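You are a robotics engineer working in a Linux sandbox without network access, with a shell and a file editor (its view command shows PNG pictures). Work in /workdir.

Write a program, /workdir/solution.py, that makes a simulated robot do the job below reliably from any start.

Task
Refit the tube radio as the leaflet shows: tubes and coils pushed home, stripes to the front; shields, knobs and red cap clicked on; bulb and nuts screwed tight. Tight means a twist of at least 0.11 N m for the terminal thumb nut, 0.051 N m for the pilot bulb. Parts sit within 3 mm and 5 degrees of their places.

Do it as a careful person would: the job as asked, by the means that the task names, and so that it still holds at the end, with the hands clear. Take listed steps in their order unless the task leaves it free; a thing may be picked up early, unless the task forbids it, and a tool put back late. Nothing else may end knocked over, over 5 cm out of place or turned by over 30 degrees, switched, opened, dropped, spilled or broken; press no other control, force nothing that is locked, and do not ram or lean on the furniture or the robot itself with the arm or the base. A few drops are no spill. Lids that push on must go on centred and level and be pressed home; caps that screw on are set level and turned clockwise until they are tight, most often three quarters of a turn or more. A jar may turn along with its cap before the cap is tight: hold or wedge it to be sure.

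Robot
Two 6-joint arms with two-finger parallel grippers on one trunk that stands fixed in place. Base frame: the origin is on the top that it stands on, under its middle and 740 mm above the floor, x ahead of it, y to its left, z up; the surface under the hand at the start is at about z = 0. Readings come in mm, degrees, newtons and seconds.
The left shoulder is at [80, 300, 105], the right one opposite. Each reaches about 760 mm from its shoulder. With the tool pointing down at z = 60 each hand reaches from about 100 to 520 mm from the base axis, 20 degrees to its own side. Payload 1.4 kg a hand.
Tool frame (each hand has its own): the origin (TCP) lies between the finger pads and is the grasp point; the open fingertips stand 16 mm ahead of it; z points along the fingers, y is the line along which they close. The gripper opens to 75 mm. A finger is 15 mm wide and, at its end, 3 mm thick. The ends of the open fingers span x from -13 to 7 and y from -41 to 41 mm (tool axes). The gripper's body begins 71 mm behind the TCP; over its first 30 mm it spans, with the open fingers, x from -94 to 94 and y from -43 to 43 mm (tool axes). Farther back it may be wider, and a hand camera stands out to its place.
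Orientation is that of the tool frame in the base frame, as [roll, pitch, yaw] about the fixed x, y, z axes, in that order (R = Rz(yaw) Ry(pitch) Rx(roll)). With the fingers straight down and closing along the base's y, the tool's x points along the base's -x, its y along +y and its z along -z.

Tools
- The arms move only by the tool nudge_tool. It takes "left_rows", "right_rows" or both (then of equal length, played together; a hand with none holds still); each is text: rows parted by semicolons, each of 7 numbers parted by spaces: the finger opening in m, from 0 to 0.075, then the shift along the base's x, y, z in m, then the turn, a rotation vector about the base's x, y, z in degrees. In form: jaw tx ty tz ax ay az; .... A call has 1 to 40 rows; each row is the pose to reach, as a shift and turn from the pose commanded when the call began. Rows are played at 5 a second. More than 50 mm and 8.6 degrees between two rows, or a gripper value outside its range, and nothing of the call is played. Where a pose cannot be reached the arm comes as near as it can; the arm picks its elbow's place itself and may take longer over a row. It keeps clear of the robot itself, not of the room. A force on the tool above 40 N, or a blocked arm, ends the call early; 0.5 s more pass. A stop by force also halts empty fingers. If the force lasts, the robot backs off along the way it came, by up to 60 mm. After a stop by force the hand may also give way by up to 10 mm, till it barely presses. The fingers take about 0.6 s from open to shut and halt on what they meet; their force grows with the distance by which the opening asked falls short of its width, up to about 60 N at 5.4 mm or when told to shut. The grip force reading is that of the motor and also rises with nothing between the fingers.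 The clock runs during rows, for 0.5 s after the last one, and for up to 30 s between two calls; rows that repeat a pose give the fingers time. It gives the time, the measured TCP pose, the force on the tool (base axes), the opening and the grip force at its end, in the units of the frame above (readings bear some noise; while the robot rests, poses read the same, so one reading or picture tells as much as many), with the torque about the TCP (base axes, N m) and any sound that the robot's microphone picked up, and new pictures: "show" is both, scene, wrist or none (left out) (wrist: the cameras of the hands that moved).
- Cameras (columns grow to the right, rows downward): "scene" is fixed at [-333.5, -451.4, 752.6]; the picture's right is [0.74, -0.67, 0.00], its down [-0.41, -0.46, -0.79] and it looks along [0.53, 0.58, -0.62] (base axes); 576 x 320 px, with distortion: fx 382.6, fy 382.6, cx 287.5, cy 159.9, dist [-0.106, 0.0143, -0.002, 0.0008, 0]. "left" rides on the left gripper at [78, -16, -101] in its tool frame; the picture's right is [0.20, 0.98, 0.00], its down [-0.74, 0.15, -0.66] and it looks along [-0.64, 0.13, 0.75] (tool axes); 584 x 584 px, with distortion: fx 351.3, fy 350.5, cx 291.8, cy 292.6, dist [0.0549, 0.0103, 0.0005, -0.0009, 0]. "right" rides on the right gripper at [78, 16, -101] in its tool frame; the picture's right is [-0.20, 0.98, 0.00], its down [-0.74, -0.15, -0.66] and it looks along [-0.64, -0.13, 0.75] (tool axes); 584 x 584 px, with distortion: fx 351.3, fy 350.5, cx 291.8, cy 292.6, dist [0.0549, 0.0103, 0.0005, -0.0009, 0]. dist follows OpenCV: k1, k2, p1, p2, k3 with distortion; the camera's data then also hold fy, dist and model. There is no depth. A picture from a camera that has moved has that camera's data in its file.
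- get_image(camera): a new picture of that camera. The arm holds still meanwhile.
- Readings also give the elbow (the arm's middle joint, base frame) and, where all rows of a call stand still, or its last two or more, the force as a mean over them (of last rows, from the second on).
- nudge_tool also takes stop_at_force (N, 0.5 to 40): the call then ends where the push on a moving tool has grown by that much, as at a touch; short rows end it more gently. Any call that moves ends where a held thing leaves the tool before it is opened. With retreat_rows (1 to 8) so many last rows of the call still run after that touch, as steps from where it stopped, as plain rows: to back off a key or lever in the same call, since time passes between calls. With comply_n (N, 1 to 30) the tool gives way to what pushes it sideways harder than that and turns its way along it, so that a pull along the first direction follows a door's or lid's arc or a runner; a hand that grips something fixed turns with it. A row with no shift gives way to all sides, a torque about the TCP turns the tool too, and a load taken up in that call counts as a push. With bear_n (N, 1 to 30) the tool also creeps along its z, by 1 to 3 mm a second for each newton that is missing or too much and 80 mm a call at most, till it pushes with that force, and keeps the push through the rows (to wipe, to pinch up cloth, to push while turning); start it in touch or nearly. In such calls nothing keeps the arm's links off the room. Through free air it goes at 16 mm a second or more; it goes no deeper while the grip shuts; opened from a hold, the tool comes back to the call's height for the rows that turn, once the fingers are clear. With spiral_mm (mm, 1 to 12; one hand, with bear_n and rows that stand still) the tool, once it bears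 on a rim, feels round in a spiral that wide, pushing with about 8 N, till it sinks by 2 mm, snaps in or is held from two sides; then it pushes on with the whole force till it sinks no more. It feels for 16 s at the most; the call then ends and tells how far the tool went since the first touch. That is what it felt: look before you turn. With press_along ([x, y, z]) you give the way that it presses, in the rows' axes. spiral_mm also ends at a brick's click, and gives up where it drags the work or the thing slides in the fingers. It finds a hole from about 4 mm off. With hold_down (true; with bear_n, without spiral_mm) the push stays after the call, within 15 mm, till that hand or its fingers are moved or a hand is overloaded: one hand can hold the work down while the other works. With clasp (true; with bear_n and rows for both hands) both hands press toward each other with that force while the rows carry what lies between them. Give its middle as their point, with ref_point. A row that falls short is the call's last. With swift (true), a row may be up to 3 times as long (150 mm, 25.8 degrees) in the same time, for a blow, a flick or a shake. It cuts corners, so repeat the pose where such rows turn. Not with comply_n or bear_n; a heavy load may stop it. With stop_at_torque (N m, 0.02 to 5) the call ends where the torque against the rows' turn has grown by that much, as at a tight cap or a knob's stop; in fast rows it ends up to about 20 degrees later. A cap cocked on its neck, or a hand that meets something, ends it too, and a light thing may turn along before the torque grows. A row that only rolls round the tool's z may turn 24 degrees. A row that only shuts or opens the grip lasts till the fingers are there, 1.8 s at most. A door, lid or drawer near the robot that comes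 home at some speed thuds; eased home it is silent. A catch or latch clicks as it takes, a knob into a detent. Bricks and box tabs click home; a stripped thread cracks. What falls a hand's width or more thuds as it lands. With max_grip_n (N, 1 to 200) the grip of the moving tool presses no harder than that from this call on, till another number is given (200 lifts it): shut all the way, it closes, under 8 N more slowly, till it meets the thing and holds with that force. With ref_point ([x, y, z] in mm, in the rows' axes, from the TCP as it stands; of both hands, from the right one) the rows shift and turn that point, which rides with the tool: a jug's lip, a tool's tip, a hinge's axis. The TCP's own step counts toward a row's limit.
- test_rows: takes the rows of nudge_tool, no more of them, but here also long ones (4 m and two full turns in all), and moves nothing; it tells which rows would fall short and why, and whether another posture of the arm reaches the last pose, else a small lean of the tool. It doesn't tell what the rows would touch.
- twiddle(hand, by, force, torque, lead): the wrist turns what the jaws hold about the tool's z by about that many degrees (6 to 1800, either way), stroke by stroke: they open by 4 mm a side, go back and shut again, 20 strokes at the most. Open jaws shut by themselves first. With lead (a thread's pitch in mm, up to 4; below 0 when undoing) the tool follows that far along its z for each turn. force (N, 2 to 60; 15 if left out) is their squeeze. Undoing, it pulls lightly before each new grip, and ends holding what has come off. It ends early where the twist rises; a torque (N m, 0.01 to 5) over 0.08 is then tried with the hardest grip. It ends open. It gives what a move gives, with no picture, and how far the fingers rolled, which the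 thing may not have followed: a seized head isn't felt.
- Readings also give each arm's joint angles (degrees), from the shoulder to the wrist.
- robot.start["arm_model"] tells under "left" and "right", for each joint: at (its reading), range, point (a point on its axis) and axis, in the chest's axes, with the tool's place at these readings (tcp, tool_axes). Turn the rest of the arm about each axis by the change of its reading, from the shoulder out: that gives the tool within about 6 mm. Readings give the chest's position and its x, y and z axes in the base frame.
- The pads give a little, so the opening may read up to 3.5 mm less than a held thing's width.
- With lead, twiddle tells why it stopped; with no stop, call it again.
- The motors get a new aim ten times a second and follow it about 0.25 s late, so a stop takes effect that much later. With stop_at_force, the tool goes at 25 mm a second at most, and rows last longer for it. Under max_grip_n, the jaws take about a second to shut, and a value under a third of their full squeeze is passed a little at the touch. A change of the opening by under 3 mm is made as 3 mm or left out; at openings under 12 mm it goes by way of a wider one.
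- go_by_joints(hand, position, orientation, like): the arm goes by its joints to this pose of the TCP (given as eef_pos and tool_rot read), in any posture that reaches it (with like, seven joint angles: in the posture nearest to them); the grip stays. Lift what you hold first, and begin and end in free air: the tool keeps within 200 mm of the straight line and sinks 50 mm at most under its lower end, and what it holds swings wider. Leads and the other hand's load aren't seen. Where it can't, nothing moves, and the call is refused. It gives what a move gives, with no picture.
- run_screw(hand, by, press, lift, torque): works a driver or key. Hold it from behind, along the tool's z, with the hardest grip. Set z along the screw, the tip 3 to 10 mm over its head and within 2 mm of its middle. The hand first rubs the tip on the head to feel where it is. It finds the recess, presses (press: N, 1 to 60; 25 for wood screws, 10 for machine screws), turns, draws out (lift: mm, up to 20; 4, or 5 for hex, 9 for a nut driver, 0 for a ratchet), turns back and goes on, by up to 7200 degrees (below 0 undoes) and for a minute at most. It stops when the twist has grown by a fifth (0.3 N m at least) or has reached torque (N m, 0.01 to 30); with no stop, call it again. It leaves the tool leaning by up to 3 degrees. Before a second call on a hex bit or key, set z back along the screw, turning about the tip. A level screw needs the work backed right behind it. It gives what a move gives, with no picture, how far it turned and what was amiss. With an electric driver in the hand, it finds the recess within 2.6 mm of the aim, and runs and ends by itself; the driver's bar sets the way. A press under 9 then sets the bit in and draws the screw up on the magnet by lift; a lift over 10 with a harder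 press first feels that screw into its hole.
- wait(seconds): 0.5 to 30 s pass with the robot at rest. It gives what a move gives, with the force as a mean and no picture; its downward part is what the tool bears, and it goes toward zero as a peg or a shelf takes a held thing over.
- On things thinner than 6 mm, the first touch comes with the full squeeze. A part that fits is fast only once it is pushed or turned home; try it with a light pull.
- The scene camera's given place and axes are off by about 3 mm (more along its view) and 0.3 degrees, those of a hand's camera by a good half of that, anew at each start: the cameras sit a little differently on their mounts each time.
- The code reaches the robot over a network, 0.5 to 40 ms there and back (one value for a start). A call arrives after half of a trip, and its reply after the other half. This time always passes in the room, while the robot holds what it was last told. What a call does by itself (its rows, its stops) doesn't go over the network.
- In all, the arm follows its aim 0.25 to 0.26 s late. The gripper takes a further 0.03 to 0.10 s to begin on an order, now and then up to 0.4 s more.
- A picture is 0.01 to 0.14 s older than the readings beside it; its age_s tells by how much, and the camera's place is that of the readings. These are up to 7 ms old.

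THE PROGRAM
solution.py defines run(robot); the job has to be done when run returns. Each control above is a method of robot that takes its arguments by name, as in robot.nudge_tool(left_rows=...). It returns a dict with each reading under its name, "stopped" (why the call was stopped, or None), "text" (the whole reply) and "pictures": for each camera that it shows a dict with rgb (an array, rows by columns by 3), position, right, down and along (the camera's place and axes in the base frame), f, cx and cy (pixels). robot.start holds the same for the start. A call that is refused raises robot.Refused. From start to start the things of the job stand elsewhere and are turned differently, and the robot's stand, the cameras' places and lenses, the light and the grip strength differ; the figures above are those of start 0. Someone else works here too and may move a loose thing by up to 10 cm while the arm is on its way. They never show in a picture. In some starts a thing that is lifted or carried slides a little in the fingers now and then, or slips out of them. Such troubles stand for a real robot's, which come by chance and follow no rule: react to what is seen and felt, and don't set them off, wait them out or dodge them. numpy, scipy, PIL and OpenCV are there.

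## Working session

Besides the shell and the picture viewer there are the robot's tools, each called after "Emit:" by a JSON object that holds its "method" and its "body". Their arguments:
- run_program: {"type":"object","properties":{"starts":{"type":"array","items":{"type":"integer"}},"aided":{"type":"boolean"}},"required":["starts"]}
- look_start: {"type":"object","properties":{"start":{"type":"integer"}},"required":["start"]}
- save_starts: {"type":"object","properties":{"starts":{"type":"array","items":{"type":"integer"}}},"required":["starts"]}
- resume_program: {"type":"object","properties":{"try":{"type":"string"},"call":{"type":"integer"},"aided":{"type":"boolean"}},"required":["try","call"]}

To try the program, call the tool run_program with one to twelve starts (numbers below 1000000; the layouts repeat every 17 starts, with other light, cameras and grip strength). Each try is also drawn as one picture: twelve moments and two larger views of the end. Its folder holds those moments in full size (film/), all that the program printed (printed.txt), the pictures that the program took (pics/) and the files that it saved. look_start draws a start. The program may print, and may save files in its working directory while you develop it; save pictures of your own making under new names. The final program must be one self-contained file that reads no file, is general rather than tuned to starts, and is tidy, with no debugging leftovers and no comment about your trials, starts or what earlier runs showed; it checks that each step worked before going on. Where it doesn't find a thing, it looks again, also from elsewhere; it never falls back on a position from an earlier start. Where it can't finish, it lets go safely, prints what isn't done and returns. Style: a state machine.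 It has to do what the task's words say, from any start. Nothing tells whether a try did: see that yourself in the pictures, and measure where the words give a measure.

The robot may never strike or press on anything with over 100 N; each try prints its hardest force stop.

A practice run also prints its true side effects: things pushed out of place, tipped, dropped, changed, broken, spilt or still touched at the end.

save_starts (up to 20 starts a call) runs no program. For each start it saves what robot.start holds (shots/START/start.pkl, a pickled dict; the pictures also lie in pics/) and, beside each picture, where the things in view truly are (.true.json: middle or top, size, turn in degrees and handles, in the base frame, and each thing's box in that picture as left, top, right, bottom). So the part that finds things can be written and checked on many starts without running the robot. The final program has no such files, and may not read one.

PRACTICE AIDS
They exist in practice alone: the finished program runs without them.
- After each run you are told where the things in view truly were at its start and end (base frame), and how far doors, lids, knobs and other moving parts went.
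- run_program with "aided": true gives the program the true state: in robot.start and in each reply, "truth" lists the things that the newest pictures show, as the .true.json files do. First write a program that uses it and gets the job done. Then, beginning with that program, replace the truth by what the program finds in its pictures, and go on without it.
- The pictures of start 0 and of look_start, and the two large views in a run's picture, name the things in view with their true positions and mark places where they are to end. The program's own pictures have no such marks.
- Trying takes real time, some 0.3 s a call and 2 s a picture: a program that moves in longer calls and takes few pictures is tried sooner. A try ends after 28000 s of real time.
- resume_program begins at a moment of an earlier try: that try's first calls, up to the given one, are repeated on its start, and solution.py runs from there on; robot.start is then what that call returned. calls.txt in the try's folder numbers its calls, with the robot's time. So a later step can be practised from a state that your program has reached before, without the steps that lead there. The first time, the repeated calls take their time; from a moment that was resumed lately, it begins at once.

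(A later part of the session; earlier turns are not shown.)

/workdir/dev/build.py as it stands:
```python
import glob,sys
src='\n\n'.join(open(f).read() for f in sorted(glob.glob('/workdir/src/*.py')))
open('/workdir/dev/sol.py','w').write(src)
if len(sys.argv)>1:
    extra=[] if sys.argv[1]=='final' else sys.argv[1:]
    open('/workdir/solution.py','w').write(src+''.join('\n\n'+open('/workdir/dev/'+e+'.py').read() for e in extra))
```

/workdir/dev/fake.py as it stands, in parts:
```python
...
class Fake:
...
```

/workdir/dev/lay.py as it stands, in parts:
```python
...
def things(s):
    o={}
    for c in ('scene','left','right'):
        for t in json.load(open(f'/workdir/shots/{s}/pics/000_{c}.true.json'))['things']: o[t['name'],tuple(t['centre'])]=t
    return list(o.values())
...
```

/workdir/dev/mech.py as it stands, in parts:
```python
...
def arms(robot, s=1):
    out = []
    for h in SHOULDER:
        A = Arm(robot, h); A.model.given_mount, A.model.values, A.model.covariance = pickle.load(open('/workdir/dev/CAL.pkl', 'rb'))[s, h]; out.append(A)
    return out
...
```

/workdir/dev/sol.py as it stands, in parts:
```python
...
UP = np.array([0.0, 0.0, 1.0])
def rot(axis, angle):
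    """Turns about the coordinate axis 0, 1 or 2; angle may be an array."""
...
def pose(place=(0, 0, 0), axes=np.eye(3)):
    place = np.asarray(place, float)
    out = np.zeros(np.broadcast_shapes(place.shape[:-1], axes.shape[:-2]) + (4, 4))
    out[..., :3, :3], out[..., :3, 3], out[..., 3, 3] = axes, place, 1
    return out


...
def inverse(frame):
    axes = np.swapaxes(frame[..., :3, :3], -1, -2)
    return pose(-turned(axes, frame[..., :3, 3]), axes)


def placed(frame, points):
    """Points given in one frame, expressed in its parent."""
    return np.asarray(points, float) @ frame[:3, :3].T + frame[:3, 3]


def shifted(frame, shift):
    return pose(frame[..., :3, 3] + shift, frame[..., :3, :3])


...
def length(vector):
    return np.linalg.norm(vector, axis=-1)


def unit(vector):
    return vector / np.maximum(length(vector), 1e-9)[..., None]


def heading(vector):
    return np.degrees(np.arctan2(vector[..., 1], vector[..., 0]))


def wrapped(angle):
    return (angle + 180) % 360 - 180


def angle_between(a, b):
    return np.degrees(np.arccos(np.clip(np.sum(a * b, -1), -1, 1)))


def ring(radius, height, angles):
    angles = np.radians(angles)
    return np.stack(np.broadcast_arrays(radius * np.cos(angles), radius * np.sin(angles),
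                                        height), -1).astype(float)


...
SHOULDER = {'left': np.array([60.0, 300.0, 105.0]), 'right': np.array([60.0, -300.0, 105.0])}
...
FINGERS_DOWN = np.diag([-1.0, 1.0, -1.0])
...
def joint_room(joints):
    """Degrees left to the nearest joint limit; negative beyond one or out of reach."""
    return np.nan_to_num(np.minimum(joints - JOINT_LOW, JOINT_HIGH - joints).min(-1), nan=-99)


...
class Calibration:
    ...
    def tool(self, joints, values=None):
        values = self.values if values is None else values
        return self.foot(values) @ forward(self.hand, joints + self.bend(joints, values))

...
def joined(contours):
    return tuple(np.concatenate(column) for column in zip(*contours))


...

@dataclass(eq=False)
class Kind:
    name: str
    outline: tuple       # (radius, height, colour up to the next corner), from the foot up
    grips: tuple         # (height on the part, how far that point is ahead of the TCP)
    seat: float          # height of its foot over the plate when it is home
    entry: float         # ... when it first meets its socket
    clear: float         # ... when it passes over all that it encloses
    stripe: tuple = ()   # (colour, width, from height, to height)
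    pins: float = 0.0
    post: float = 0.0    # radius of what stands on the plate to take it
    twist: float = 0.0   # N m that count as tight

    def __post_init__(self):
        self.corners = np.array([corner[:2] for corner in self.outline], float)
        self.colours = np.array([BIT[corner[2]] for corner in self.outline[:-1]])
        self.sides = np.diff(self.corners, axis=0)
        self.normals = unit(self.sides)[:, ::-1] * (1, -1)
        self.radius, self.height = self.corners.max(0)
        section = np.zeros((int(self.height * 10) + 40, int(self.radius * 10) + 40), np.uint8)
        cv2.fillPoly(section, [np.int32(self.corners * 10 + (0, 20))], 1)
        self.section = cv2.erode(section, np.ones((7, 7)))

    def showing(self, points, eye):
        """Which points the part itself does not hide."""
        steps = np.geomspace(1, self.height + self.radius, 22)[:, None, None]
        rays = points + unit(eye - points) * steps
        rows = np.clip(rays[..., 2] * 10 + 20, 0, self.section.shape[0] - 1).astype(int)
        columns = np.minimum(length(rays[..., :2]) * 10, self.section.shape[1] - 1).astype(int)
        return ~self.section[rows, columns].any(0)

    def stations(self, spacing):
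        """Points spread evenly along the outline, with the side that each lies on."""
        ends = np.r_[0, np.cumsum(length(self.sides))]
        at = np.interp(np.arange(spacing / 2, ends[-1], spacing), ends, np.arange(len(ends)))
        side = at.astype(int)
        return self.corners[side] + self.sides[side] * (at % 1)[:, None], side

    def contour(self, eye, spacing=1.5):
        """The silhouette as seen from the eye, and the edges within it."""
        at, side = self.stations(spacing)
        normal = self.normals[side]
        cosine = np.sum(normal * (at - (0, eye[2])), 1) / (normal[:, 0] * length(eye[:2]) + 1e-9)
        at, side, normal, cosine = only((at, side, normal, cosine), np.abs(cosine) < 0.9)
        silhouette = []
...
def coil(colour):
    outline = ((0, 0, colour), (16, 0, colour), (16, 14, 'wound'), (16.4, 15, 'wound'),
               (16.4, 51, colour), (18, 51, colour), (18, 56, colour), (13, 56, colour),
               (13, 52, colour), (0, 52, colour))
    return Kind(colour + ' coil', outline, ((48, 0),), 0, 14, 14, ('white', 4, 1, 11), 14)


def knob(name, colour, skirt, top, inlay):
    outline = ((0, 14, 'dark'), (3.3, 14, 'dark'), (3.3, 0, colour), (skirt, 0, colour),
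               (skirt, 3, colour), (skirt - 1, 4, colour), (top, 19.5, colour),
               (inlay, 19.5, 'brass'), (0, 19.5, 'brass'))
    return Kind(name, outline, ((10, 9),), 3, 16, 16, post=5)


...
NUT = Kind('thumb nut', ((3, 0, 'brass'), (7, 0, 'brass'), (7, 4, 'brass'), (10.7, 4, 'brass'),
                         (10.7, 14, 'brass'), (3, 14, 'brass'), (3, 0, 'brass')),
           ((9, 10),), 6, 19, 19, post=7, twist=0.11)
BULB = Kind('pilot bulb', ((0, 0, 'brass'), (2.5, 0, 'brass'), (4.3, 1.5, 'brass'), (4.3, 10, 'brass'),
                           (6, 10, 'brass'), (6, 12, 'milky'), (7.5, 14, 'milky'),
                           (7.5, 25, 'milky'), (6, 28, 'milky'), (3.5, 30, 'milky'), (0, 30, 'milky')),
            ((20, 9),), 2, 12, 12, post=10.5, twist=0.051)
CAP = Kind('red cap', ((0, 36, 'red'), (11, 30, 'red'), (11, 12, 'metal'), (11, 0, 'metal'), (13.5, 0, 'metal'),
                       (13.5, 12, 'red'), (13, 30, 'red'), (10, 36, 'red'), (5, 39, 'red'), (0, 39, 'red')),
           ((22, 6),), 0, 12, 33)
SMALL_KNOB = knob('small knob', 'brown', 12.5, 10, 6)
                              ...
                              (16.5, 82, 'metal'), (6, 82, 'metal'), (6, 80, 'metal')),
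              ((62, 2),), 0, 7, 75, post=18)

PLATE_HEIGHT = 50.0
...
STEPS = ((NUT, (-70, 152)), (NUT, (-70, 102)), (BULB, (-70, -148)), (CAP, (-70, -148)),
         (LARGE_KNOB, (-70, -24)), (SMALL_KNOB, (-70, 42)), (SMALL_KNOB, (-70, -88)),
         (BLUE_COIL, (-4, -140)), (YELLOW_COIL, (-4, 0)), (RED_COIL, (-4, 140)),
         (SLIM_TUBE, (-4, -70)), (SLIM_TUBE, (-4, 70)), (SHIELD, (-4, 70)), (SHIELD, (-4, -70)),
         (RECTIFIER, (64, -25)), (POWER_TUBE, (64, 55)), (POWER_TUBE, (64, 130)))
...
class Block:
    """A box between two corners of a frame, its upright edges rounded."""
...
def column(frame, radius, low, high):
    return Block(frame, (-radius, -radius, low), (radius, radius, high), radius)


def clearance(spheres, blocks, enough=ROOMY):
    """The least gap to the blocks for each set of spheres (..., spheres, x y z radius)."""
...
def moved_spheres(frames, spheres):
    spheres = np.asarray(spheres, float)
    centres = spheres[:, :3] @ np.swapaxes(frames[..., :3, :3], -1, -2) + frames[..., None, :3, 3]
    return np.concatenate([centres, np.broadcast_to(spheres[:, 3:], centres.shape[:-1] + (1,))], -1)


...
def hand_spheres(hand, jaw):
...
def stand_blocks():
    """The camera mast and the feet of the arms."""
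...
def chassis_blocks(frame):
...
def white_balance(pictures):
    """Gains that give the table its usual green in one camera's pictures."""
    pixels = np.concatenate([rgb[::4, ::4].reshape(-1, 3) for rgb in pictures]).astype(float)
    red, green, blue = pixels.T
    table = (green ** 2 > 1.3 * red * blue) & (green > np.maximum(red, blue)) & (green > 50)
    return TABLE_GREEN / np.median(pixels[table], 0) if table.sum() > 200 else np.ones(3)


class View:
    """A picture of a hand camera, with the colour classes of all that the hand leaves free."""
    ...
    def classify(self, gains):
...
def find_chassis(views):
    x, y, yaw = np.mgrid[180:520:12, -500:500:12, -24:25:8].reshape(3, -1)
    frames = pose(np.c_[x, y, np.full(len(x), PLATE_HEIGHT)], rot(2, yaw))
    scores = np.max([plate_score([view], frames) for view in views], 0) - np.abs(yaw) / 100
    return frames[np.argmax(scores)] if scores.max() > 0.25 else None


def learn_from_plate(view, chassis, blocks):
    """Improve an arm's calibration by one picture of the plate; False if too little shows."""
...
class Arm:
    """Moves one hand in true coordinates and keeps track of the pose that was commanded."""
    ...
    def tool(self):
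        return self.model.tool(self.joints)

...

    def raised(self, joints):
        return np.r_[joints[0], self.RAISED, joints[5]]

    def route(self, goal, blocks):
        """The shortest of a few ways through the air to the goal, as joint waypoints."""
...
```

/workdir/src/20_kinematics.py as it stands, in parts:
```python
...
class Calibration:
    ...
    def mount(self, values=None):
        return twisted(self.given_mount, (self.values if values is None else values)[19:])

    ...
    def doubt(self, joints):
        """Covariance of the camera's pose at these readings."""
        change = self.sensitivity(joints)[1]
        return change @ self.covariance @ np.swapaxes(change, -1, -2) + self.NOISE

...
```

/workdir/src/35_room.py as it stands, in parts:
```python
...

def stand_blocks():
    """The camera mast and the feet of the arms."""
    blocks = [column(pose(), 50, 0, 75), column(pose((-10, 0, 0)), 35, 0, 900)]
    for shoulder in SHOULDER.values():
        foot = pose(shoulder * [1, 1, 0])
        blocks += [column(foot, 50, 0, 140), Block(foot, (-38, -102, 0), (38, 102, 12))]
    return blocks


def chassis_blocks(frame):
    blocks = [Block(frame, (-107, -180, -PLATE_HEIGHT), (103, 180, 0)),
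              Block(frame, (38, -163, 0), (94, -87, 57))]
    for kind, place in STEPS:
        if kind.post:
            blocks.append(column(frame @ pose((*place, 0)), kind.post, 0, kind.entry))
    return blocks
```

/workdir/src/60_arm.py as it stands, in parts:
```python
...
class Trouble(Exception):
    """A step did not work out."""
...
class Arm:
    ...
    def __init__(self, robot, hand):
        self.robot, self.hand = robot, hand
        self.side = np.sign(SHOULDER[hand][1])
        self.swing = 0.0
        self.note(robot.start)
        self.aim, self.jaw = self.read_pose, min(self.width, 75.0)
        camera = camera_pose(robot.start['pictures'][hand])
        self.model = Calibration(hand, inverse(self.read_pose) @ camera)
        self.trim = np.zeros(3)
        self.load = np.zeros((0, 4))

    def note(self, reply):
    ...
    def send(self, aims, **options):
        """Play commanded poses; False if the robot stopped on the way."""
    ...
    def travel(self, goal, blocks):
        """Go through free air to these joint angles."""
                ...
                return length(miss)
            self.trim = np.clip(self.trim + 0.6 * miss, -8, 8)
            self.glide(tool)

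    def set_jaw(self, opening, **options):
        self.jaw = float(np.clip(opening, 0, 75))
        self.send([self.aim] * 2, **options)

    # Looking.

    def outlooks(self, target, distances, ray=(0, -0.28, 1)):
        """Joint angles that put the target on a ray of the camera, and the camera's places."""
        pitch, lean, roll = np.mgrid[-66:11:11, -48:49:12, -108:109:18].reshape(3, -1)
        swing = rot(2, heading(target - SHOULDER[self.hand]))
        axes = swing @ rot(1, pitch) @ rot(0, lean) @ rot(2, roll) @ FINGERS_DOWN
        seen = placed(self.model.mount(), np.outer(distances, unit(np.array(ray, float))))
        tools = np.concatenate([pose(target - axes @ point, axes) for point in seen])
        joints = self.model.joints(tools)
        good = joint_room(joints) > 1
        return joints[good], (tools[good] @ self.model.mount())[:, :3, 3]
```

```bash
cd /workdir; cat dev/ex8.py dev/ex9.py; python3 -c "
import sys; sys.path.insert(0,'dev')
from lay import *
for t in things(0): print(t)
" | cut -c1-400 | head -40
```

```text
PK = {}
def pecks(A, T, name, entry, n=30, r=2.0):
    S = shifted(T, [0, 0, entry+3]); A.glide(S, 40); A.settle(S); pic(A); out = PK[name] = []
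    for i in range(n):
        d = ring(r*np.sqrt(i/n), 0, i*137.5)
        A.glide(shifted(S, d)); h = twist_between(T, A.tool); A.glide(shifted(S, d-[0, 0, 8])); b = twist_between(T, A.tool); out.append((d, h, b, A.force)); A.send([A.aim_for(shifted(S, d))])
    pickle.dump(PK, open('pk.pkl', 'wb'))
    best = min(out, key=lambda o: o[2][2]); P = shifted(T, best[2][:3]*[1, 1, 0])
    for i in range(6):
        S = shifted(P, [0, 0, entry+3]); A.glide(S); A.settle(S, within=.4); A.glide(shifted(S, [0, 0, -8])); rep(A, 'try', T)
        if A.tool[2, 3]-T[2, 3] < best[2][2]+1: break
    return P
def run(robot):
    L, R = arms(robot); C = np.array([275, 110, 50.])
    L.glide(shifted(L.tool, [-40, 0, 40])); go(L, tl([81, 487, 120], 83, 0))
    pick(L, tl([81, 487, 19], 83, 0), 40, 35, 100)
    T = tl(C+[-70, 152, 5+19], -15, 0); go(L, shifted(T, [0, 0, 50])); T = pecks(L, T, 'nut', 13.5); L.glide(shifted(T, [0, 0, 4])); tru(L, 'nut')
    a = 0; A = L
    for s in range(16):
        T = pose(np.r_[T[:2, 3], A.tool[2, 3]], T[:3, :3])
        ok = sweep(A, T, a, -70, 3, stop_at_torque=0.2); a = -70 if ok else twist_between(T, A.tool)[5]; rep(A, f'turn {a}', spun(T, a)); pr(T[2, 3])
        if not ok: break
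        A.set_jaw(34); T = shifted(T, [0, 0, -.5]); sweep(A, T, a, 120, step=20, swift=True); a = 120; A.settle(spun(T, a)); A.set_jaw(0, max_grip_n=15); rep(A, 'regrip', spun(T, a))
    tru(A, 'nut')
    for g in (8, 15, 25, 40, 60):
        A.set_jaw(34); sweep(A, T, a, 40, step=20, swift=True); a = 40; A.settle(spun(T, a)); A.set_jaw(0, max_grip_n=g); rep(A, f'regrip {g}', spun(T, a))
        for d in (2, 2, 2, 4, 10, 20):
            sweep(A, T, a, a-d, 3); a -= d; rep(A, f'turn {a}', spun(T, a))
        tru(A, 'nut')
    leave(L, 40, 60); go(L, tl([200, 330, 200], 0, 25))
    pr('KNOB'); go(R, tl([280, -182, 120], 90, 0)); pick(R, tl([280, -182, 19], 100, 0), 45, 35, 110)
    T = tl(C+[-70, -88, 3+19], 60, 0); go(R, shifted(T, [0, 0, 55])); T = pecks(R, T, 'knob', 13); shove(R, T, [6, 9, 12, 16, 20, 25, 30]); leave(R, 45, 70); tru(R, 'small')
    pr('COIL'); pick(R, tl([358, -117, 68], -1, 10), 55, 50, 75)
    T = tl(C+[-4, -140, 48], 0, 10); go(R, shifted(T, [0, 0, 50])); T = pecks(R, T, 'coil', 13.5); shove(R, T, [6, 9, 12, 16, 20, 25, 30]); leave(R, 55, 60); tru(R, 'blue')
    go(R, tl([250, -250, 160], 0, 20))
    pr('SLIM'); L.set_jaw(50, max_grip_n=200); pick(L, tl([268, 405, 74], -27, 30), 50, 60, 120)
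    T = tl(C+[-4, 70, 54], -20, 30); go(L, shifted(T, [0, 0, 90])); T = pecks(L, T, 'slim', 13.5); shove(L, T, [6, 9, 12, 16, 20, 25]); leave(L, 50, 90); tru(L, 'slim')
def tests(A, T, name, entry, foot):
    S = shifted(T, [0, 0, entry+4]); A.glide(S, 40); A.settle(S); pic(A)
    for m in ('A', 'C', 'B'):
        for i in range(5):
            d = ring(2.2, 0, i*72+10)
            A.glide(shifted(S, d+[0, 0, 6])); A.glide(shifted(S, d)); A.settle(shifted(S, d), within=1); D = shifted(T, d+[0, 0, entry-4]); A.glide(D); b = twist_between(T, A.tool)[:3]
            p = D[:3, 3]-[0, 0, foot]; zs = []; t0 = A.reply['clock']; aim = A.aim
            if m == 'B':
                A.send([A.aim]*2, bear_n=8, spiral_mm=4, press_along=[0, 0, -1]); zs = [twist_between(T, A.tool), {k: v for k, v in A.reply.items() if not k.startswith(STD) and v}]
                A.send([shifted(A.aim, [0, 0, z]) for z in (8, 16, 24)]); A.aim = A.read_pose; A.trim = np.zeros(3); A.glide(S); A.settle(S)
            else:
                for r0, r1 in ((0, 2), (2, 4), (4, 6)):
                    rows = []
                    for k in range(18):
                        u = ring(r0+(r1-r0)*(k+1)/18, 0, k*40)
                        rows.append(A.aim_for(spun(shifted(D, u), (3*(-1)**(k//2)) if m == 'C' else 0), u*.15, p))
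                    A.send(rows); zs.append(twist_between(T, A.tool)[:3])
                A.glide(D)
            pr(name, m, b, '->', *zs, round(A.reply['clock']-t0))
    A.glide(S); A.settle(S, within=.4); A.glide(shifted(T, [0, 0, entry-5])); pic(A)
def run(robot):
    L, R = arms(robot); C = np.array([275, 110, 50.])
    L.glide(shifted(L.tool, [-40, 0, 40])); go(L, tl([200, 330, 200], 0, 25))
    pr('KNOB'); go(R, tl([282, -182, 120], 90, 0)); pick(R, tl([280, -182, 19], 100, 0), 45, 35, 110)
    T = tl(C+[-70, -88, 3+19], 60, 0); go(R, shifted(T, [0, 0, 55])); tests(R, T, 'knob', 13, 19); shove(R, T, [6, 9, 12, 16, 20, 25]); leave(R, 45, 70); tru(R, 'small')
    go(R, tl([250, -250, 160], 0, 20))
    pr('SLIM'); pick(L, tl([268, 405, 74], -27, 30), 50, 60, 120)
    T = tl(C+[-4, 70, 54], -20, 30); go(L, shifted(T, [0, 0, 90])); tests(L, T, 'slim', 13.5, 68); shove(L, T, [6, 9, 12, 16, 20, 25]); leave(L, 50, 90); tru(L, 'slim')
    pr('POWER'); pick(L, tl([334, 362, 82], -27, 30), 62, 80, 140)
    T = tl(C+[64, 130, 62], -20, 30); go(L, shifted(T, [0, 0, 110])); tests(L, T, 'power', 13.5, 76); shove(L, T, [6, 9, 12, 16, 20, 25, 30]); leave(L, 62, 90); tru(L, 'power')
{'name': 'terminal thumb nut', 'centre': [93.0, 448.0, 7.0], 'size': [22.0, 22.0, 14.0], 'yaw': -171.0, 'tilt': 0, 'foot_top_z': [0.0, 14.0]}
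{'name': 'terminal thumb nut', 'centre': [416.0, 471.0, 7.0], 'size': [22.0, 22.0, 14.0], 'yaw': -54.0, 'tilt': 0, 'foot_top_z': [0.0, 14.0]}
{'name': 'pilot bulb', 'centre': [412.0, -244.0, 8.0], 'size': [15.0, 15.0, 30.0], 'yaw': -96.0, 'tilt': 90, 'foot_top_z': [0.0, 15.0], 'box': [355, 151, 406, 179]}
{'name': 'red bulb cap', 'centre': [462.0, -179.0, 14.0], 'size': [27.0, 27.0, 39.0], 'yaw': -116.0, 'tilt': 90, 'foot_top_z': [0.0, 27.0], 'box': [442, 198, 518, 249]}
{'name': 'small knob', 'centre': [72.0, -97.0, 10.0], 'size': [25.0, 25.0, 20.0], 'yaw': -164.0, 'tilt': 0, 'foot_top_z': [0.0, 20.0]}
{'name': 'large knob', 'centre': [98.0, 82.0, 10.0], 'size': [37.0, 37.0, 20.0], 'yaw': 169.0, 'tilt': 0, 'foot_top_z': [0.0, 20.0]}
{'name': 'small knob', 'centre': [261.0, -80.0, 10.0], 'size': [25.0, 25.0, 20.0], 'yaw': 44.0, 'tilt': 0, 'foot_top_z': [0.0, 20.0]}
{'name': 'red coil', 'centre': [360.0, -46.0, 41.0], 'size': [36.0, 36.0, 70.0], 'yaw': -102.0, 'tilt': 0, 'foot_top_z': [6.0, 76.0]}
{'name': 'yellow coil', 'centre': [347.0, -105.0, 41.0], 'size': [36.0, 36.0, 70.0], 'yaw': -102.0, 'tilt': 0, 'foot_top_z': [6.0, 76.0]}
{'name': 'blue coil', 'centre': [373.0, 12.0, 41.0], 'size': [36.0, 36.0, 70.0], 'yaw': -102.0, 'tilt': 0, 'foot_top_z': [6.0, 76.0]}
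{'name': 'slim tube', 'centre': [327.0, 654.0, 50.0], 'size': [28.0, 28.0, 88.0], 'yaw': -65.0, 'tilt': 0, 'foot_top_z': [6.0, 94.0]}
{'name': 'tube shield', 'centre': [472.0, -14.0, 20.0], 'size': [40.0, 40.0, 82.0], 'yaw': 95.0, 'tilt': 90, 'foot_top_z': [0.0, 40.0]}
{'name': 'tube shield', 'centre': [159.0, -67.0, 20.0], 'size': [40.0, 40.0, 82.0], 'yaw': -108.0, 'tilt': 90, 'foot_top_z': [0.0, 40.0]}
{'name': 'power tube', 'centre': [376.0, 716.0, 62.0], 'size': [41.0, 40.0, 111.0], 'yaw': -65.0, 'tilt': 0, 'foot_top_z': [6.0, 117.0]}
{'name': 'power tube', 'centre': [435.0, 589.0, 62.0], 'size': [41.0, 40.0, 111.0], 'yaw': -65.0, 'tilt': 0, 'foot_top_z': [6.0, 117.0]}
{'name': 'radio chassis', 'centre': [325.0, 260.0, 53.0], 'size': [360.0, 210.0, 106.0], 'yaw': -90.0, 'tilt': 0, 'foot_top_z': [0.0, 106.0]}
```

View /workdir/start0/pics/000_scene.png

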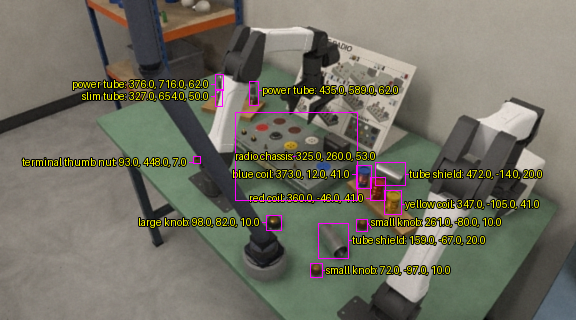

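```bash
cd /workdir; python3 - <<'E'
import re
s=open('src/30_things.py').read()
s=s.replace("""        self.section = cv2.erode(section, np.ones((7, 7)))
""","""        self.section = cv2.erode(section, np.ones((7, 7)))
        self.middle = np.array([0, 0, (self.height - self.pins) / 2])
        self.opening = 2 * self.radius + 12
        lying = min((self.resting(tilt) for tilt in np.arange(70, 110, 0.5)),
                    key=lambda frame: placed(frame, self.middle)[2])
        self.rests = self.resting(0), lying, self.resting(180)

    def resting(self, tilt):
        \"\"\"Its frame when it rests at this tilt with its middle over the origin.\"\"\"
        frame = pose(axes=rot(1, tilt)) @ pose(-self.middle)
        return shifted(frame, -self.extent(frame)[0] * UP)

    def extent(self, frame):
        \"\"\"The heights of its lowest and highest point.\"\"\"
        radii, heights = np.r_[self.corners, [(PIN_CIRCLE * (self.pins > 0), -self.pins)]].T
        heights, radii = frame[2, 3] + heights * frame[2, 2], radii * length(frame[2, :2])
        return np.min(heights - radii), np.max(heights + radii)

    def spheres(self):
        size = min(self.radius, self.height / 2)
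        heights = np.linspace(size - self.pins, self.height - size, int(self.height / size) + 1)
        return np.array([(0, 0, height, self.radius + 1) for height in heights])
""")
s=s.replace("""@dataclass(eq=False)
class Kind:""","""PIN_CIRCLE = 8.0


@dataclass(eq=False)
class Kind:""")
s=s.replace("((10, 9),), 3, 16","((12, 9), (14, 11)), 3, 16").replace("((9, 10),), 6, 19","((9, 10), (10, 12)), 6, 19").replace("((20, 9),), 2","((20, 9), (21, 14)), 2").replace("((22, 6),), 0, 12","((22, 6), (23, 11)), 0, 12").replace("((62, 2),), 0, 7","((62, 2), (64, 9), (42, 4)), 0, 7").replace("((48, 0),), 0, 14","((48, 0), (50, 8)), 0, 14")
s+='''

@dataclass(eq=False)
class Part:
    kind: Kind
    frame: np.ndarray
    stripe_seen: bool = False
    in_socket: bool = False
    fitted: bool = False

    @property
    def middle(self):
        return placed(self.frame, self.kind.middle)

    def block(self):
        return column(self.frame, self.kind.radius, -self.kind.pins, self.kind.height)
'''
open('src/30_things.py','w').write(s)
s=open('src/60_arm.py').read()
s=s.replace("""    def raised(self, joints):""","""    def blocks(self):
        limbs = self.spheres(self.joints, self.width, self.load)[1]
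        return [Block(self.tool, (-100, -62, -215), (102, 62, 16)),
                *(column(pose(sphere[:3]), sphere[3], -sphere[3], sphere[3]) for sphere in limbs)]

    def raised(self, joints):""")
open('src/60_arm.py','w').write(s)
E
cat > src/70_planning.py <<'E'
# ---------------------------------------------------------------------------------- planning
# A hold is the pose of the tool in a part's frame. Costs are tables over arm, spin about the
# part's axis and hold; they are infinite where the hand cannot be.

SPINS = pose(axes=rot(2, np.arange(0, 360, 10)))
PITCHES = np.r_[-150:-90:20, -90:-60:15, -60:61:6, 75:91:15, 110:171:20]
REGRIP = 7.0  # the cost of setting a part down and taking it anew


@lru_cache(None)
def holds(kind):
    axes = rot(1, -PITCHES) @ FINGERS_DOWN
    return SPINS[:, None] @ np.concatenate([pose(height * UP - depth * axes[..., 2], axes)
                                            for height, depth in kind.grips])


def hovering(tool, top):
    """The tool lifted till its fingers are clear of a part's top."""
    return shifted(tool, np.maximum(top - tool[..., 2, 3] + 30, 32)[..., None] * UP)


def shortfall(value, wanted, scale):
    return (np.maximum(wanted - value, 0) / scale) ** 2


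def access_costs(arm, tools, top, opening, blocks):
    """The cost of coming straight down to each tool pose."""
    spheres = hand_spheres(arm.hand, round(opening))
    height = (tools[..., 2, :3] @ spheres[:, :3].T - spheres[:, 3]).min(-1) + tools[..., 2, 3]
    slant = np.abs(tools[..., 2, 1])
    costs = np.where((height > 0.5) & (slant < 0.45), shortfall(height, 3, 2) + 25 * slant ** 2, np.inf)
    for stage in (hovering(tools, top), tools):
        open_ = np.isfinite(costs)
        joints = arm.model.joints(stage[open_])
        margin, room = joint_room(joints), np.zeros(len(joints))
        room[margin > 2] = arm.room(joints[margin > 2], blocks, opening)[0]
        costs[open_] += np.where(room > 1.5, shortfall(margin, 12, 7) + shortfall(room, 11, 4), np.inf)
    return costs


def fastening_costs(kind, hold):
    """Screws need the tool in line; a push is steadiest with the wrist right over the part."""
    if kind.twist:
        return np.where(angle_between(hold[..., :3, 2], -UP) < 5, 0, np.inf)
    lever = length((hold @ (-44, 0, -200, 1))[..., :2])
    if kind.pins:
        blind = np.abs(wrapped(heading(-hold @ (78, 0, -101, 1))))
        return (lever / 50) ** 2 + np.minimum(shortfall(30, blind, 1) * 0 + shortfall(-blind, -35, 12), 2 * REGRIP)
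    return (lever / 55) ** 2


class Planner:
    """Finds the next move of a part: to its socket, or to a place where a new grip helps."""

    def __init__(self, bench, part, home):
        self.bench, self.part, self.kind, self.home = bench, part, part.kind, home
        self.holds = holds(self.kind)
        self.blocks = {arm: bench.blocks(arm, part) for arm in bench.arms}

    def costs(self, frame, rise=0.0):
        top = self.kind.extent(frame)[1] + rise
        shallow = np.repeat(np.arange(len(self.kind.grips)), len(PITCHES)) / 4
        return np.array([access_costs(arm, frame @ self.holds, top, self.kind.opening, blocks)
                         for arm, blocks in self.blocks.items()], np.float32) + np.float32(shallow)

    def turns(self, costs):
        """The costs for each turn of a striped part about its axis; others need only the best."""
        if self.kind.stripe:
            return np.array([np.roll(costs, -turn, 1) for turn in range(len(SPINS))])
        return costs.min(1, keepdims=True)[None]

    def stations(self):
        """Free places on the table, each with the ways in which the part may rest there."""
        spots = np.mgrid[60:520:20, -640:641:20, 25:26].reshape(3, -1).T.astype(float)
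        room = clearance(np.insert(spots, 3, 0, 1)[:, None], self.bench.blocks(None, self.part), 100.0)
        reach = [length((spots - shoulder)[:, :2]) for shoulder in SHOULDER.values()]
        awkward = [np.abs(distance - 330) / 8 for distance in (*reach, np.max(reach, 0))]
        upright, lying, _ = self.kind.rests
        rests = [upright] if self.kind is not BULB else []
        if self.part.frame[2, 2] < 0.7:
            rests += list(SPINS[::4] @ lying)
        for unease in awkward * 3:
            best = np.argmax(room - unease - 1000 * (room < self.kind.height / 2 + 15))
            if room[best] >= self.kind.height / 2 + 15:
                yield from (pose(spots[best] * [1, 1, 0]) @ rest for rest in rests)
                room[length(spots - spots[best]) < 110] = 0

    def next_move(self):
        """The cost, the arm, its hold, the part's next frame and whether that is the socket."""
        kind = self.kind
        taking = self.costs(self.part.frame)
        fastening = fastening_costs(kind, self.holds)
        if self.part.in_socket:
            arm, spin, hold = np.unravel_index(np.argmin(taking + fastening), taking.shape)
            return ((taking + fastening).min(), self.bench.arms[arm], self.holds[spin, hold],
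                    self.part.frame, True)
        frames, tables = [self.home], [self.costs(self.home, max(0, kind.clear - 35))]
        if not kind.pins:
            fastening = np.minimum(fastening, REGRIP + np.min(self.costs(self.home) + fastening))
        ahead = self.turns(tables[0] + fastening)[0]
        target, turn = np.zeros((2, *ahead.shape), int)
        if np.min(taking + ahead) > np.min(taking) + np.min(ahead) + REGRIP * (1 + (kind is BULB)):
            frames += self.stations()
            tables += [self.costs(frame) for frame in frames[1:]]
        for index in list(range(1, len(frames))) * 3:
            there = self.turns(tables[index])
            through = there + REGRIP + (there + ahead).min((1, 2, 3), keepdims=True)
            better = through.min(0) < ahead
            target[better], turn[better] = index, through.argmin(0)[better]
            ahead = np.minimum(ahead, through.min(0))
        total = taking + ahead
        arm, spin, hold = np.unravel_index(np.argmin(total), total.shape)
        index, turn = (table[arm, spin % table.shape[1], hold] for table in (target, turn))
        if not kind.stripe:
            turn = np.argmin(tables[index][arm, :, hold]) - spin
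        return (total.min(), self.bench.arms[arm], self.holds[spin, hold],
                frames[index] @ SPINS[turn], index == 0)
E
sed -i 's/shortfall(30, blind, 1) \* 0 + //' src/70_planning.py
cat > dev/p1.py <<'E'
import sys,time,pickle,lay,fake
from sol import *
np.set_printoptions(precision=0,suppress=True,linewidth=190)
K={k.name:k for k,_ in STEPS};K['terminal thumb nut']=NUT;K['red bulb cap']=CAP
def tframe(t):
    k=K[t['name']];c=np.array(t['centre'])
    if t['tilt']<45: return pose((c[0],c[1],t['foot_top_z'][0]+k.pins),rot(2,t['yaw']+90))
    return pose((c[0],c[1],0),rot(2,t['yaw']+180))@k.rests[1]
class B:
    def __init__(s,n):
        T=lay.things(n);r=fake.Fake(n);s.arms=[Arm(r,h) for h in SHOULDER]
        s.parts=[Part(K[t['name']],tframe(t),True) for t in T if t['name'] in K]
        c=[t['centre'] for t in T if t['name']=='radio chassis'][0];s.C=pose((c[0]+2,c[1],50))
        s.fixed=stand_blocks()+chassis_blocks(s.C)+[Block(s.C@pose((190,10,-50),rot(1,20)),(0,-235,0),(100,235,300))]
        s.fixed+=[column(pose((c[0]+305,c[1]-560,0)),65,0,165),column(pose((c[0]+290,c[1]+600,0)),55,0,180)]
        for t in T:
            if 'holder' in t['name']: h=np.array(t['size'])/2;s.fixed.append(Block(pose(t['centre'],rot(2,t['yaw'])),-h,h))
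        for a in s.arms: a.joints=a.raised([a.side*70,0,0,0,0,0])
    def blocks(s,arm,without=None):
        return s.fixed+[p.block() for p in s.parts if p is not without]+[b for a in s.arms if arm and a is not arm for b in a.blocks()]
if __name__=='__main__':
  for n in map(int,sys.argv[1:]):
    try: b=B(n)
    except IndexError: print(n,'no chassis');continue
    out=[];t0=time.time()
    for k,xy in STEPS:
        home=b.C@pose((*xy,k.seat));c=[p for p in b.parts if p.kind is k and not p.fitted]
        if not c: out.append(k.name[:3]+':?');b.parts.append(Part(k,home,fitted=True));continue
        p=min(c,key=lambda p:length(p.middle-home[:3,3]));o=k.name.split()[-1][:4]+':'
        for i in range(5):
            cost,a,h,F,sock=Planner(b,p,home).next_move()
            if not np.isfinite(cost): o+=f'FAIL{p.middle}';break
            pit=np.degrees(np.arctan2(-h[2,0],-h[2,2]));o+=f'{a.hand[0].upper()}{pit:.0f}'+(f'[{cost:.0f}]' if i==0 and cost>3 else '')
            a.jaw=a.width=k.opening
            def go(T,bl,tag):
                global o
                j=a.model.joints(T) if T.shape==(4,4) else T
                try: a.route(j,bl)
                except Trouble: o+=' NOROUTE'+tag
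                a.joints=j
            go(hovering(p.frame@h,k.extent(p.frame)[1]),b.blocks(a),'1')
            if not p.in_socket:
                a.load=moved_spheres(inverse(h),k.spheres());a.width=2*k.radius
                go(hovering(F@h,k.extent(F)[1]+sock*max(0,k.clear-35)),b.blocks(a,p),'2');a.load=np.zeros((0,4))
            p.frame=F;go(a.raised([a.side*70,0,0,0,0,0]),b.blocks(a),'3')
            if sock and (p.in_socket or k.pins or fastening_costs(k,h)<REGRIP): break
            p.in_socket=sock;o+='>' if sock else ('^' if F[2,2]>.7 else '_')
        p.frame=home;p.fitted=True;out.append(o)
    print(n,b.C[:2,3],f'{time.time()-t0:.0f}s',' '.join(out),flush=True)
E
python3 dev/build.py; cd dev; export OMP_NUM_THREADS=1 OPENBLAS_NUM_THREADS=1; (python3 p1.py 0 1 2 3 4 5 6 7 8 > /tmp/a &  python3 p1.py 9 10 11 12 13 14 15 16 > /tmp/b; wait); cat /tmp/a /tmp/b
```

```text
0 [327. 260.] 5s nut:L-0 nut:L-0 bulb:R75[10]>L-0 cap:R110[15]_R75>L12 knob:L12 knob:L12 knob:L12 NOROUTE2 coil:L12 coil:L18 coil:L18 tube:L18 sli:? shie:R-60[7]^L18 shie:L-60[7]^L18 rec:? tube:L24 tube:L30
1 no chassis
2 no chassis
3 no chassis
4 no chassis
5 [327. 260.] 4s nut:L-0 nut:L12[8]^L-0 pil:? cap:L-90[14]_R75>L12 knob:L12 knob:L30 knob:R24 coil:L18 yel:? red:? tube:L12 tube:L18 shie:L-60[11]^L18 shie:R54[6] tube:L18 tube:L18 tube:L18
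6 no chassis
7 no chassis
8 no chassis
9 [327. 260.] 4s nut:L-0 nut:L-0 pil:? red:? knob:L12 knob:L12 knob:L18 coil:L18 coil:L30 coil:L18 tube:L12 tube:L18 shie:L-60[7]^L18 shie:R-60[7]^L18 tube:L18 tube:L18 tube:L18
10 [327. 110.] 4s nut:L-0 nut:L-0 bulb:R-54[9]>R-0 cap:R90[14]_L75>L12 knob:R-0 knob:R18 sma:? coil:R12 coil:R24 coil:L42[4] tube:L18 sli:? shie:L-60[7]^L18 shie:R-42[8]>L18 tube:L18 tube:L18 pow:?
11 no chassis
12 [327. 210.] 4s nut:L-0 nut:L-36[10]^L-0 bulb:R-42[9]>L-0 red:? knob:L12 knob:L12 knob:R18 blu:? coil:R42[4] coil:L30 tube:L18 tube:L12 shie:R-75[20]_L54 shie:R-60[7]^L18 tube:L18 tube:L18 tube:L18
13 no chassis
14 no chassis
15 no chassis
16 no chassis
```

```bash
cd /workdir; python3 - <<'E'
s=open('src/60_arm.py').read()
s=s.replace("""        self.trim = np.zeros(3)
        self.load = np.zeros((0, 4))
""","""        self.trim, self.gains = np.zeros(3), np.ones(3)
        self.load = np.zeros((0, 4))
""")
s=s.replace("""    # Looking.
""","""    # Looking.

    def look(self):
        self.send([self.aim], show='wrist')
        return View(self.reply['pictures'][self.hand], self.model, self.joints, self.width, self.gains)
""")
open('src/60_arm.py','w').write(s)
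s=open('src/35_room.py').read()
a=s.index('def stand_blocks'); b=s.index('def chassis_blocks')
s=s[:a]+'''def stand_blocks(feet):
    """The feet of the arms and the camera mast between them."""
    middle = pose(np.mean(feet, 0))
    blocks = [column(middle, 50, 0, 75), column(shifted(middle, (-10, 0, 0)), 35, 0, 900)]
    for foot in pose(feet):
        blocks += [column(foot, 50, 0, 140), Block(foot, (-38, -102, 0), (38, 102, 12))]
    return blocks


'''+s[b:]
open('src/35_room.py','w').write(s)
E
cat > src/65_bench.py <<'E'
# --------------------------------------------------------------------------------- the bench

class Bench:
    """What is known about the things on the table, and the moves that serve to find it out."""

    def __init__(self, robot):
        self.arms = [Arm(robot, hand) for hand in SHOULDER]
        self.chassis, self.parts = None, []
        self.fixtures, self.unexplored = [], []

    def blocks(self, arm=None, without=None):
        feet = [placed(each.model.foot(each.model.values), SHOULDER[each.hand]) * (1, 1, 0)
                for each in self.arms]
        blocks = stand_blocks(feet) + self.fixtures + self.unexplored
        blocks += [part.block() for part in self.parts if part is not without]
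        return blocks + [block for other in self.arms if arm not in (None, other) for block in other.blocks()]

    def park(self, arm):
        rest = arm.raised([arm.side * 60, 0, 0, 0, 0, 0])
        if np.abs(arm.joints - rest).max() > 5:
            arm.travel(rest, self.blocks(arm))

    def go(self, arm, joints, without=None):
        """Move one arm through the air, with the other out of its way."""
        for other in self.arms:
            if other is not arm:
                self.park(other)
        arm.travel(np.asarray(joints, float), self.blocks(arm, without))

    def find_radio(self):
        for arm in self.arms:
            arm.travel(arm.joints - (0, 14, 4, 0, 0, 0), self.blocks(arm))
            arm.travel(arm.raised(arm.joints), self.blocks(arm))
        views = []
        for posture in ((-22, 9, -7), (-30, 6, -7), (-26, 14, -20)):
            for arm in self.arms:
                for swing in (30, -15, -60):
                    self.go(arm, (arm.side * swing, *posture, 0, 0))
                    views.append(arm.look())
                arm.gains = white_balance([view.rgb for view in views[-3:]])
                for view in views[-3:]:
                    view.classify(arm.gains)
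            self.chassis = find_chassis(views)
            if self.chassis is not None:
                leaflet = self.chassis @ pose((183, 10, -PLATE_HEIGHT), rot(1, 20))
                self.fixtures = [*chassis_blocks(self.chassis), Block(leaflet, (0, -235, 0), (100, 235, 300))]
                self.unexplored = [Block(pose(), (-200, -1100, 0), (900, 1100, 100)),
                                   Block(pose(), (480, -1100, 0), (900, 1100, 180)),
                                   Block(self.chassis, (-600, 190, 0), (600, 1400, 75)),
                                   Block(self.chassis, (-600, -1400, 0), (600, -190, 75))]
                return
        raise Trouble('the radio is not to be seen')

    def calibrate(self, arm, wanted=12):
        """Look at the plate from the postures that tell most about the arm."""
        outlooks = [arm.outlooks(placed(self.chassis, (10, y, 0)), (200, 270)) for y in (-70, 0, 70)]
        joints, eyes = joined(outlooks)
        joints = np.random.default_rng(0).permutation(joints[eyes[:, 2] > 190])[:2000]
        joints = joints[arm.room(joints, self.blocks(arm), arm.width)[0] > 18][:300]
        for _ in range(2 * wanted):
            if len(arm.model.sightings) >= wanted or not len(joints):
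                break
            gain = np.linalg.slogdet(arm.model.doubt(joints))[1]
            if not arm.model.sightings:
                gain = -(arm.model.tool(joints) @ arm.model.mount())[:, 2, 2] * 5
            best = joints[np.argmax(gain - np.abs(joints - arm.joints).max(1) / 150)]
            joints = joints[length(joints - best) > 25]
            self.go(arm, best)
            learn_from_plate(arm.look(), self.chassis, self.fixtures[1:])
        if len(arm.model.sightings) < 4:
            raise Trouble(f'the {arm.hand} camera cannot make out the plate')

    def overview(self, arm):
        """Pictures from above of all the table within an arm's reach."""
        for radius, swings in ((460, (-45, -17, 12, 40, 68)), (230, (90, 45, 0, -45, -85))):
            for swing in swings:
                target = SHOULDER[arm.hand] * (1, 1, 0) + ring(radius, 0, swing * arm.side)
                joints, eyes = arm.outlooks(target, (290, 340))
                free = arm.room(joints, self.blocks(arm), arm.width)[0] > 20
                costs = angle_between(unit(eyes - target), UP) + np.abs(joints - arm.joints).max(1) / 8
                if free.any():
                    self.go(arm, joints[free][np.argmin(costs[free])])
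                    yield arm.look()
E
cat > dev/hook.py <<'E'
import pickle, time, os
np.set_printoptions(precision=1, suppress=True, linewidth=170)
cv2.setNumThreads(0)
F = open('log.txt', 'w'); PICS = open('views.pkl', 'wb'); TR = {}; TAG = ['']; NV = [0]
def pr(*a): print(*a, file=F, flush=True)
_look = Arm.look
def look(a):
    v = _look(a); r = a.reply; p = dict(r['pictures'][a.hand]); v.truth = r.get('truth') or []
    for t in v.truth: TR[t['name'], tuple(t['centre'])] = t
    p['png'] = cv2.imencode('.png', p.pop('rgb'))[1]
    pickle.dump(dict(tag=TAG[0], hand=a.hand, joints=a.joints.copy(), width=a.width, pic=p, truth=v.truth, mount=a.model.given_mount, values=a.model.values, gains=a.gains, clock=r['clock']), PICS); PICS.flush()
    v.number = NV[0]; NV[0] += 1
    return v
Arm.look = look
E
cat > dev/ex11.py <<'E'
def run(robot):
    b = Bench(robot); TAG[0] = 'sweep'; b.find_radio(); pr(b.chassis)
    for a in b.arms[::-1]:
        TAG[0] = 'plate'; b.calibrate(a); pr(a.hand, len(a.model.sightings), NV, a.model.values)
        TAG[0] = 'survey'; list(b.overview(a))
    pickle.dump((b.chassis, {a.hand: (a.model.values, a.model.covariance) for a in b.arms}, list(TR.values())), open('cal.pkl', 'wb'))
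    print(a.reply['clock'], time.process_time())
E
python3 dev/build.py hook ex11; df -h /workdir | tail -1; du -sh runs
```

```text
/dev/vda        252G  2.4G   79G   3% /
792M	runs
```

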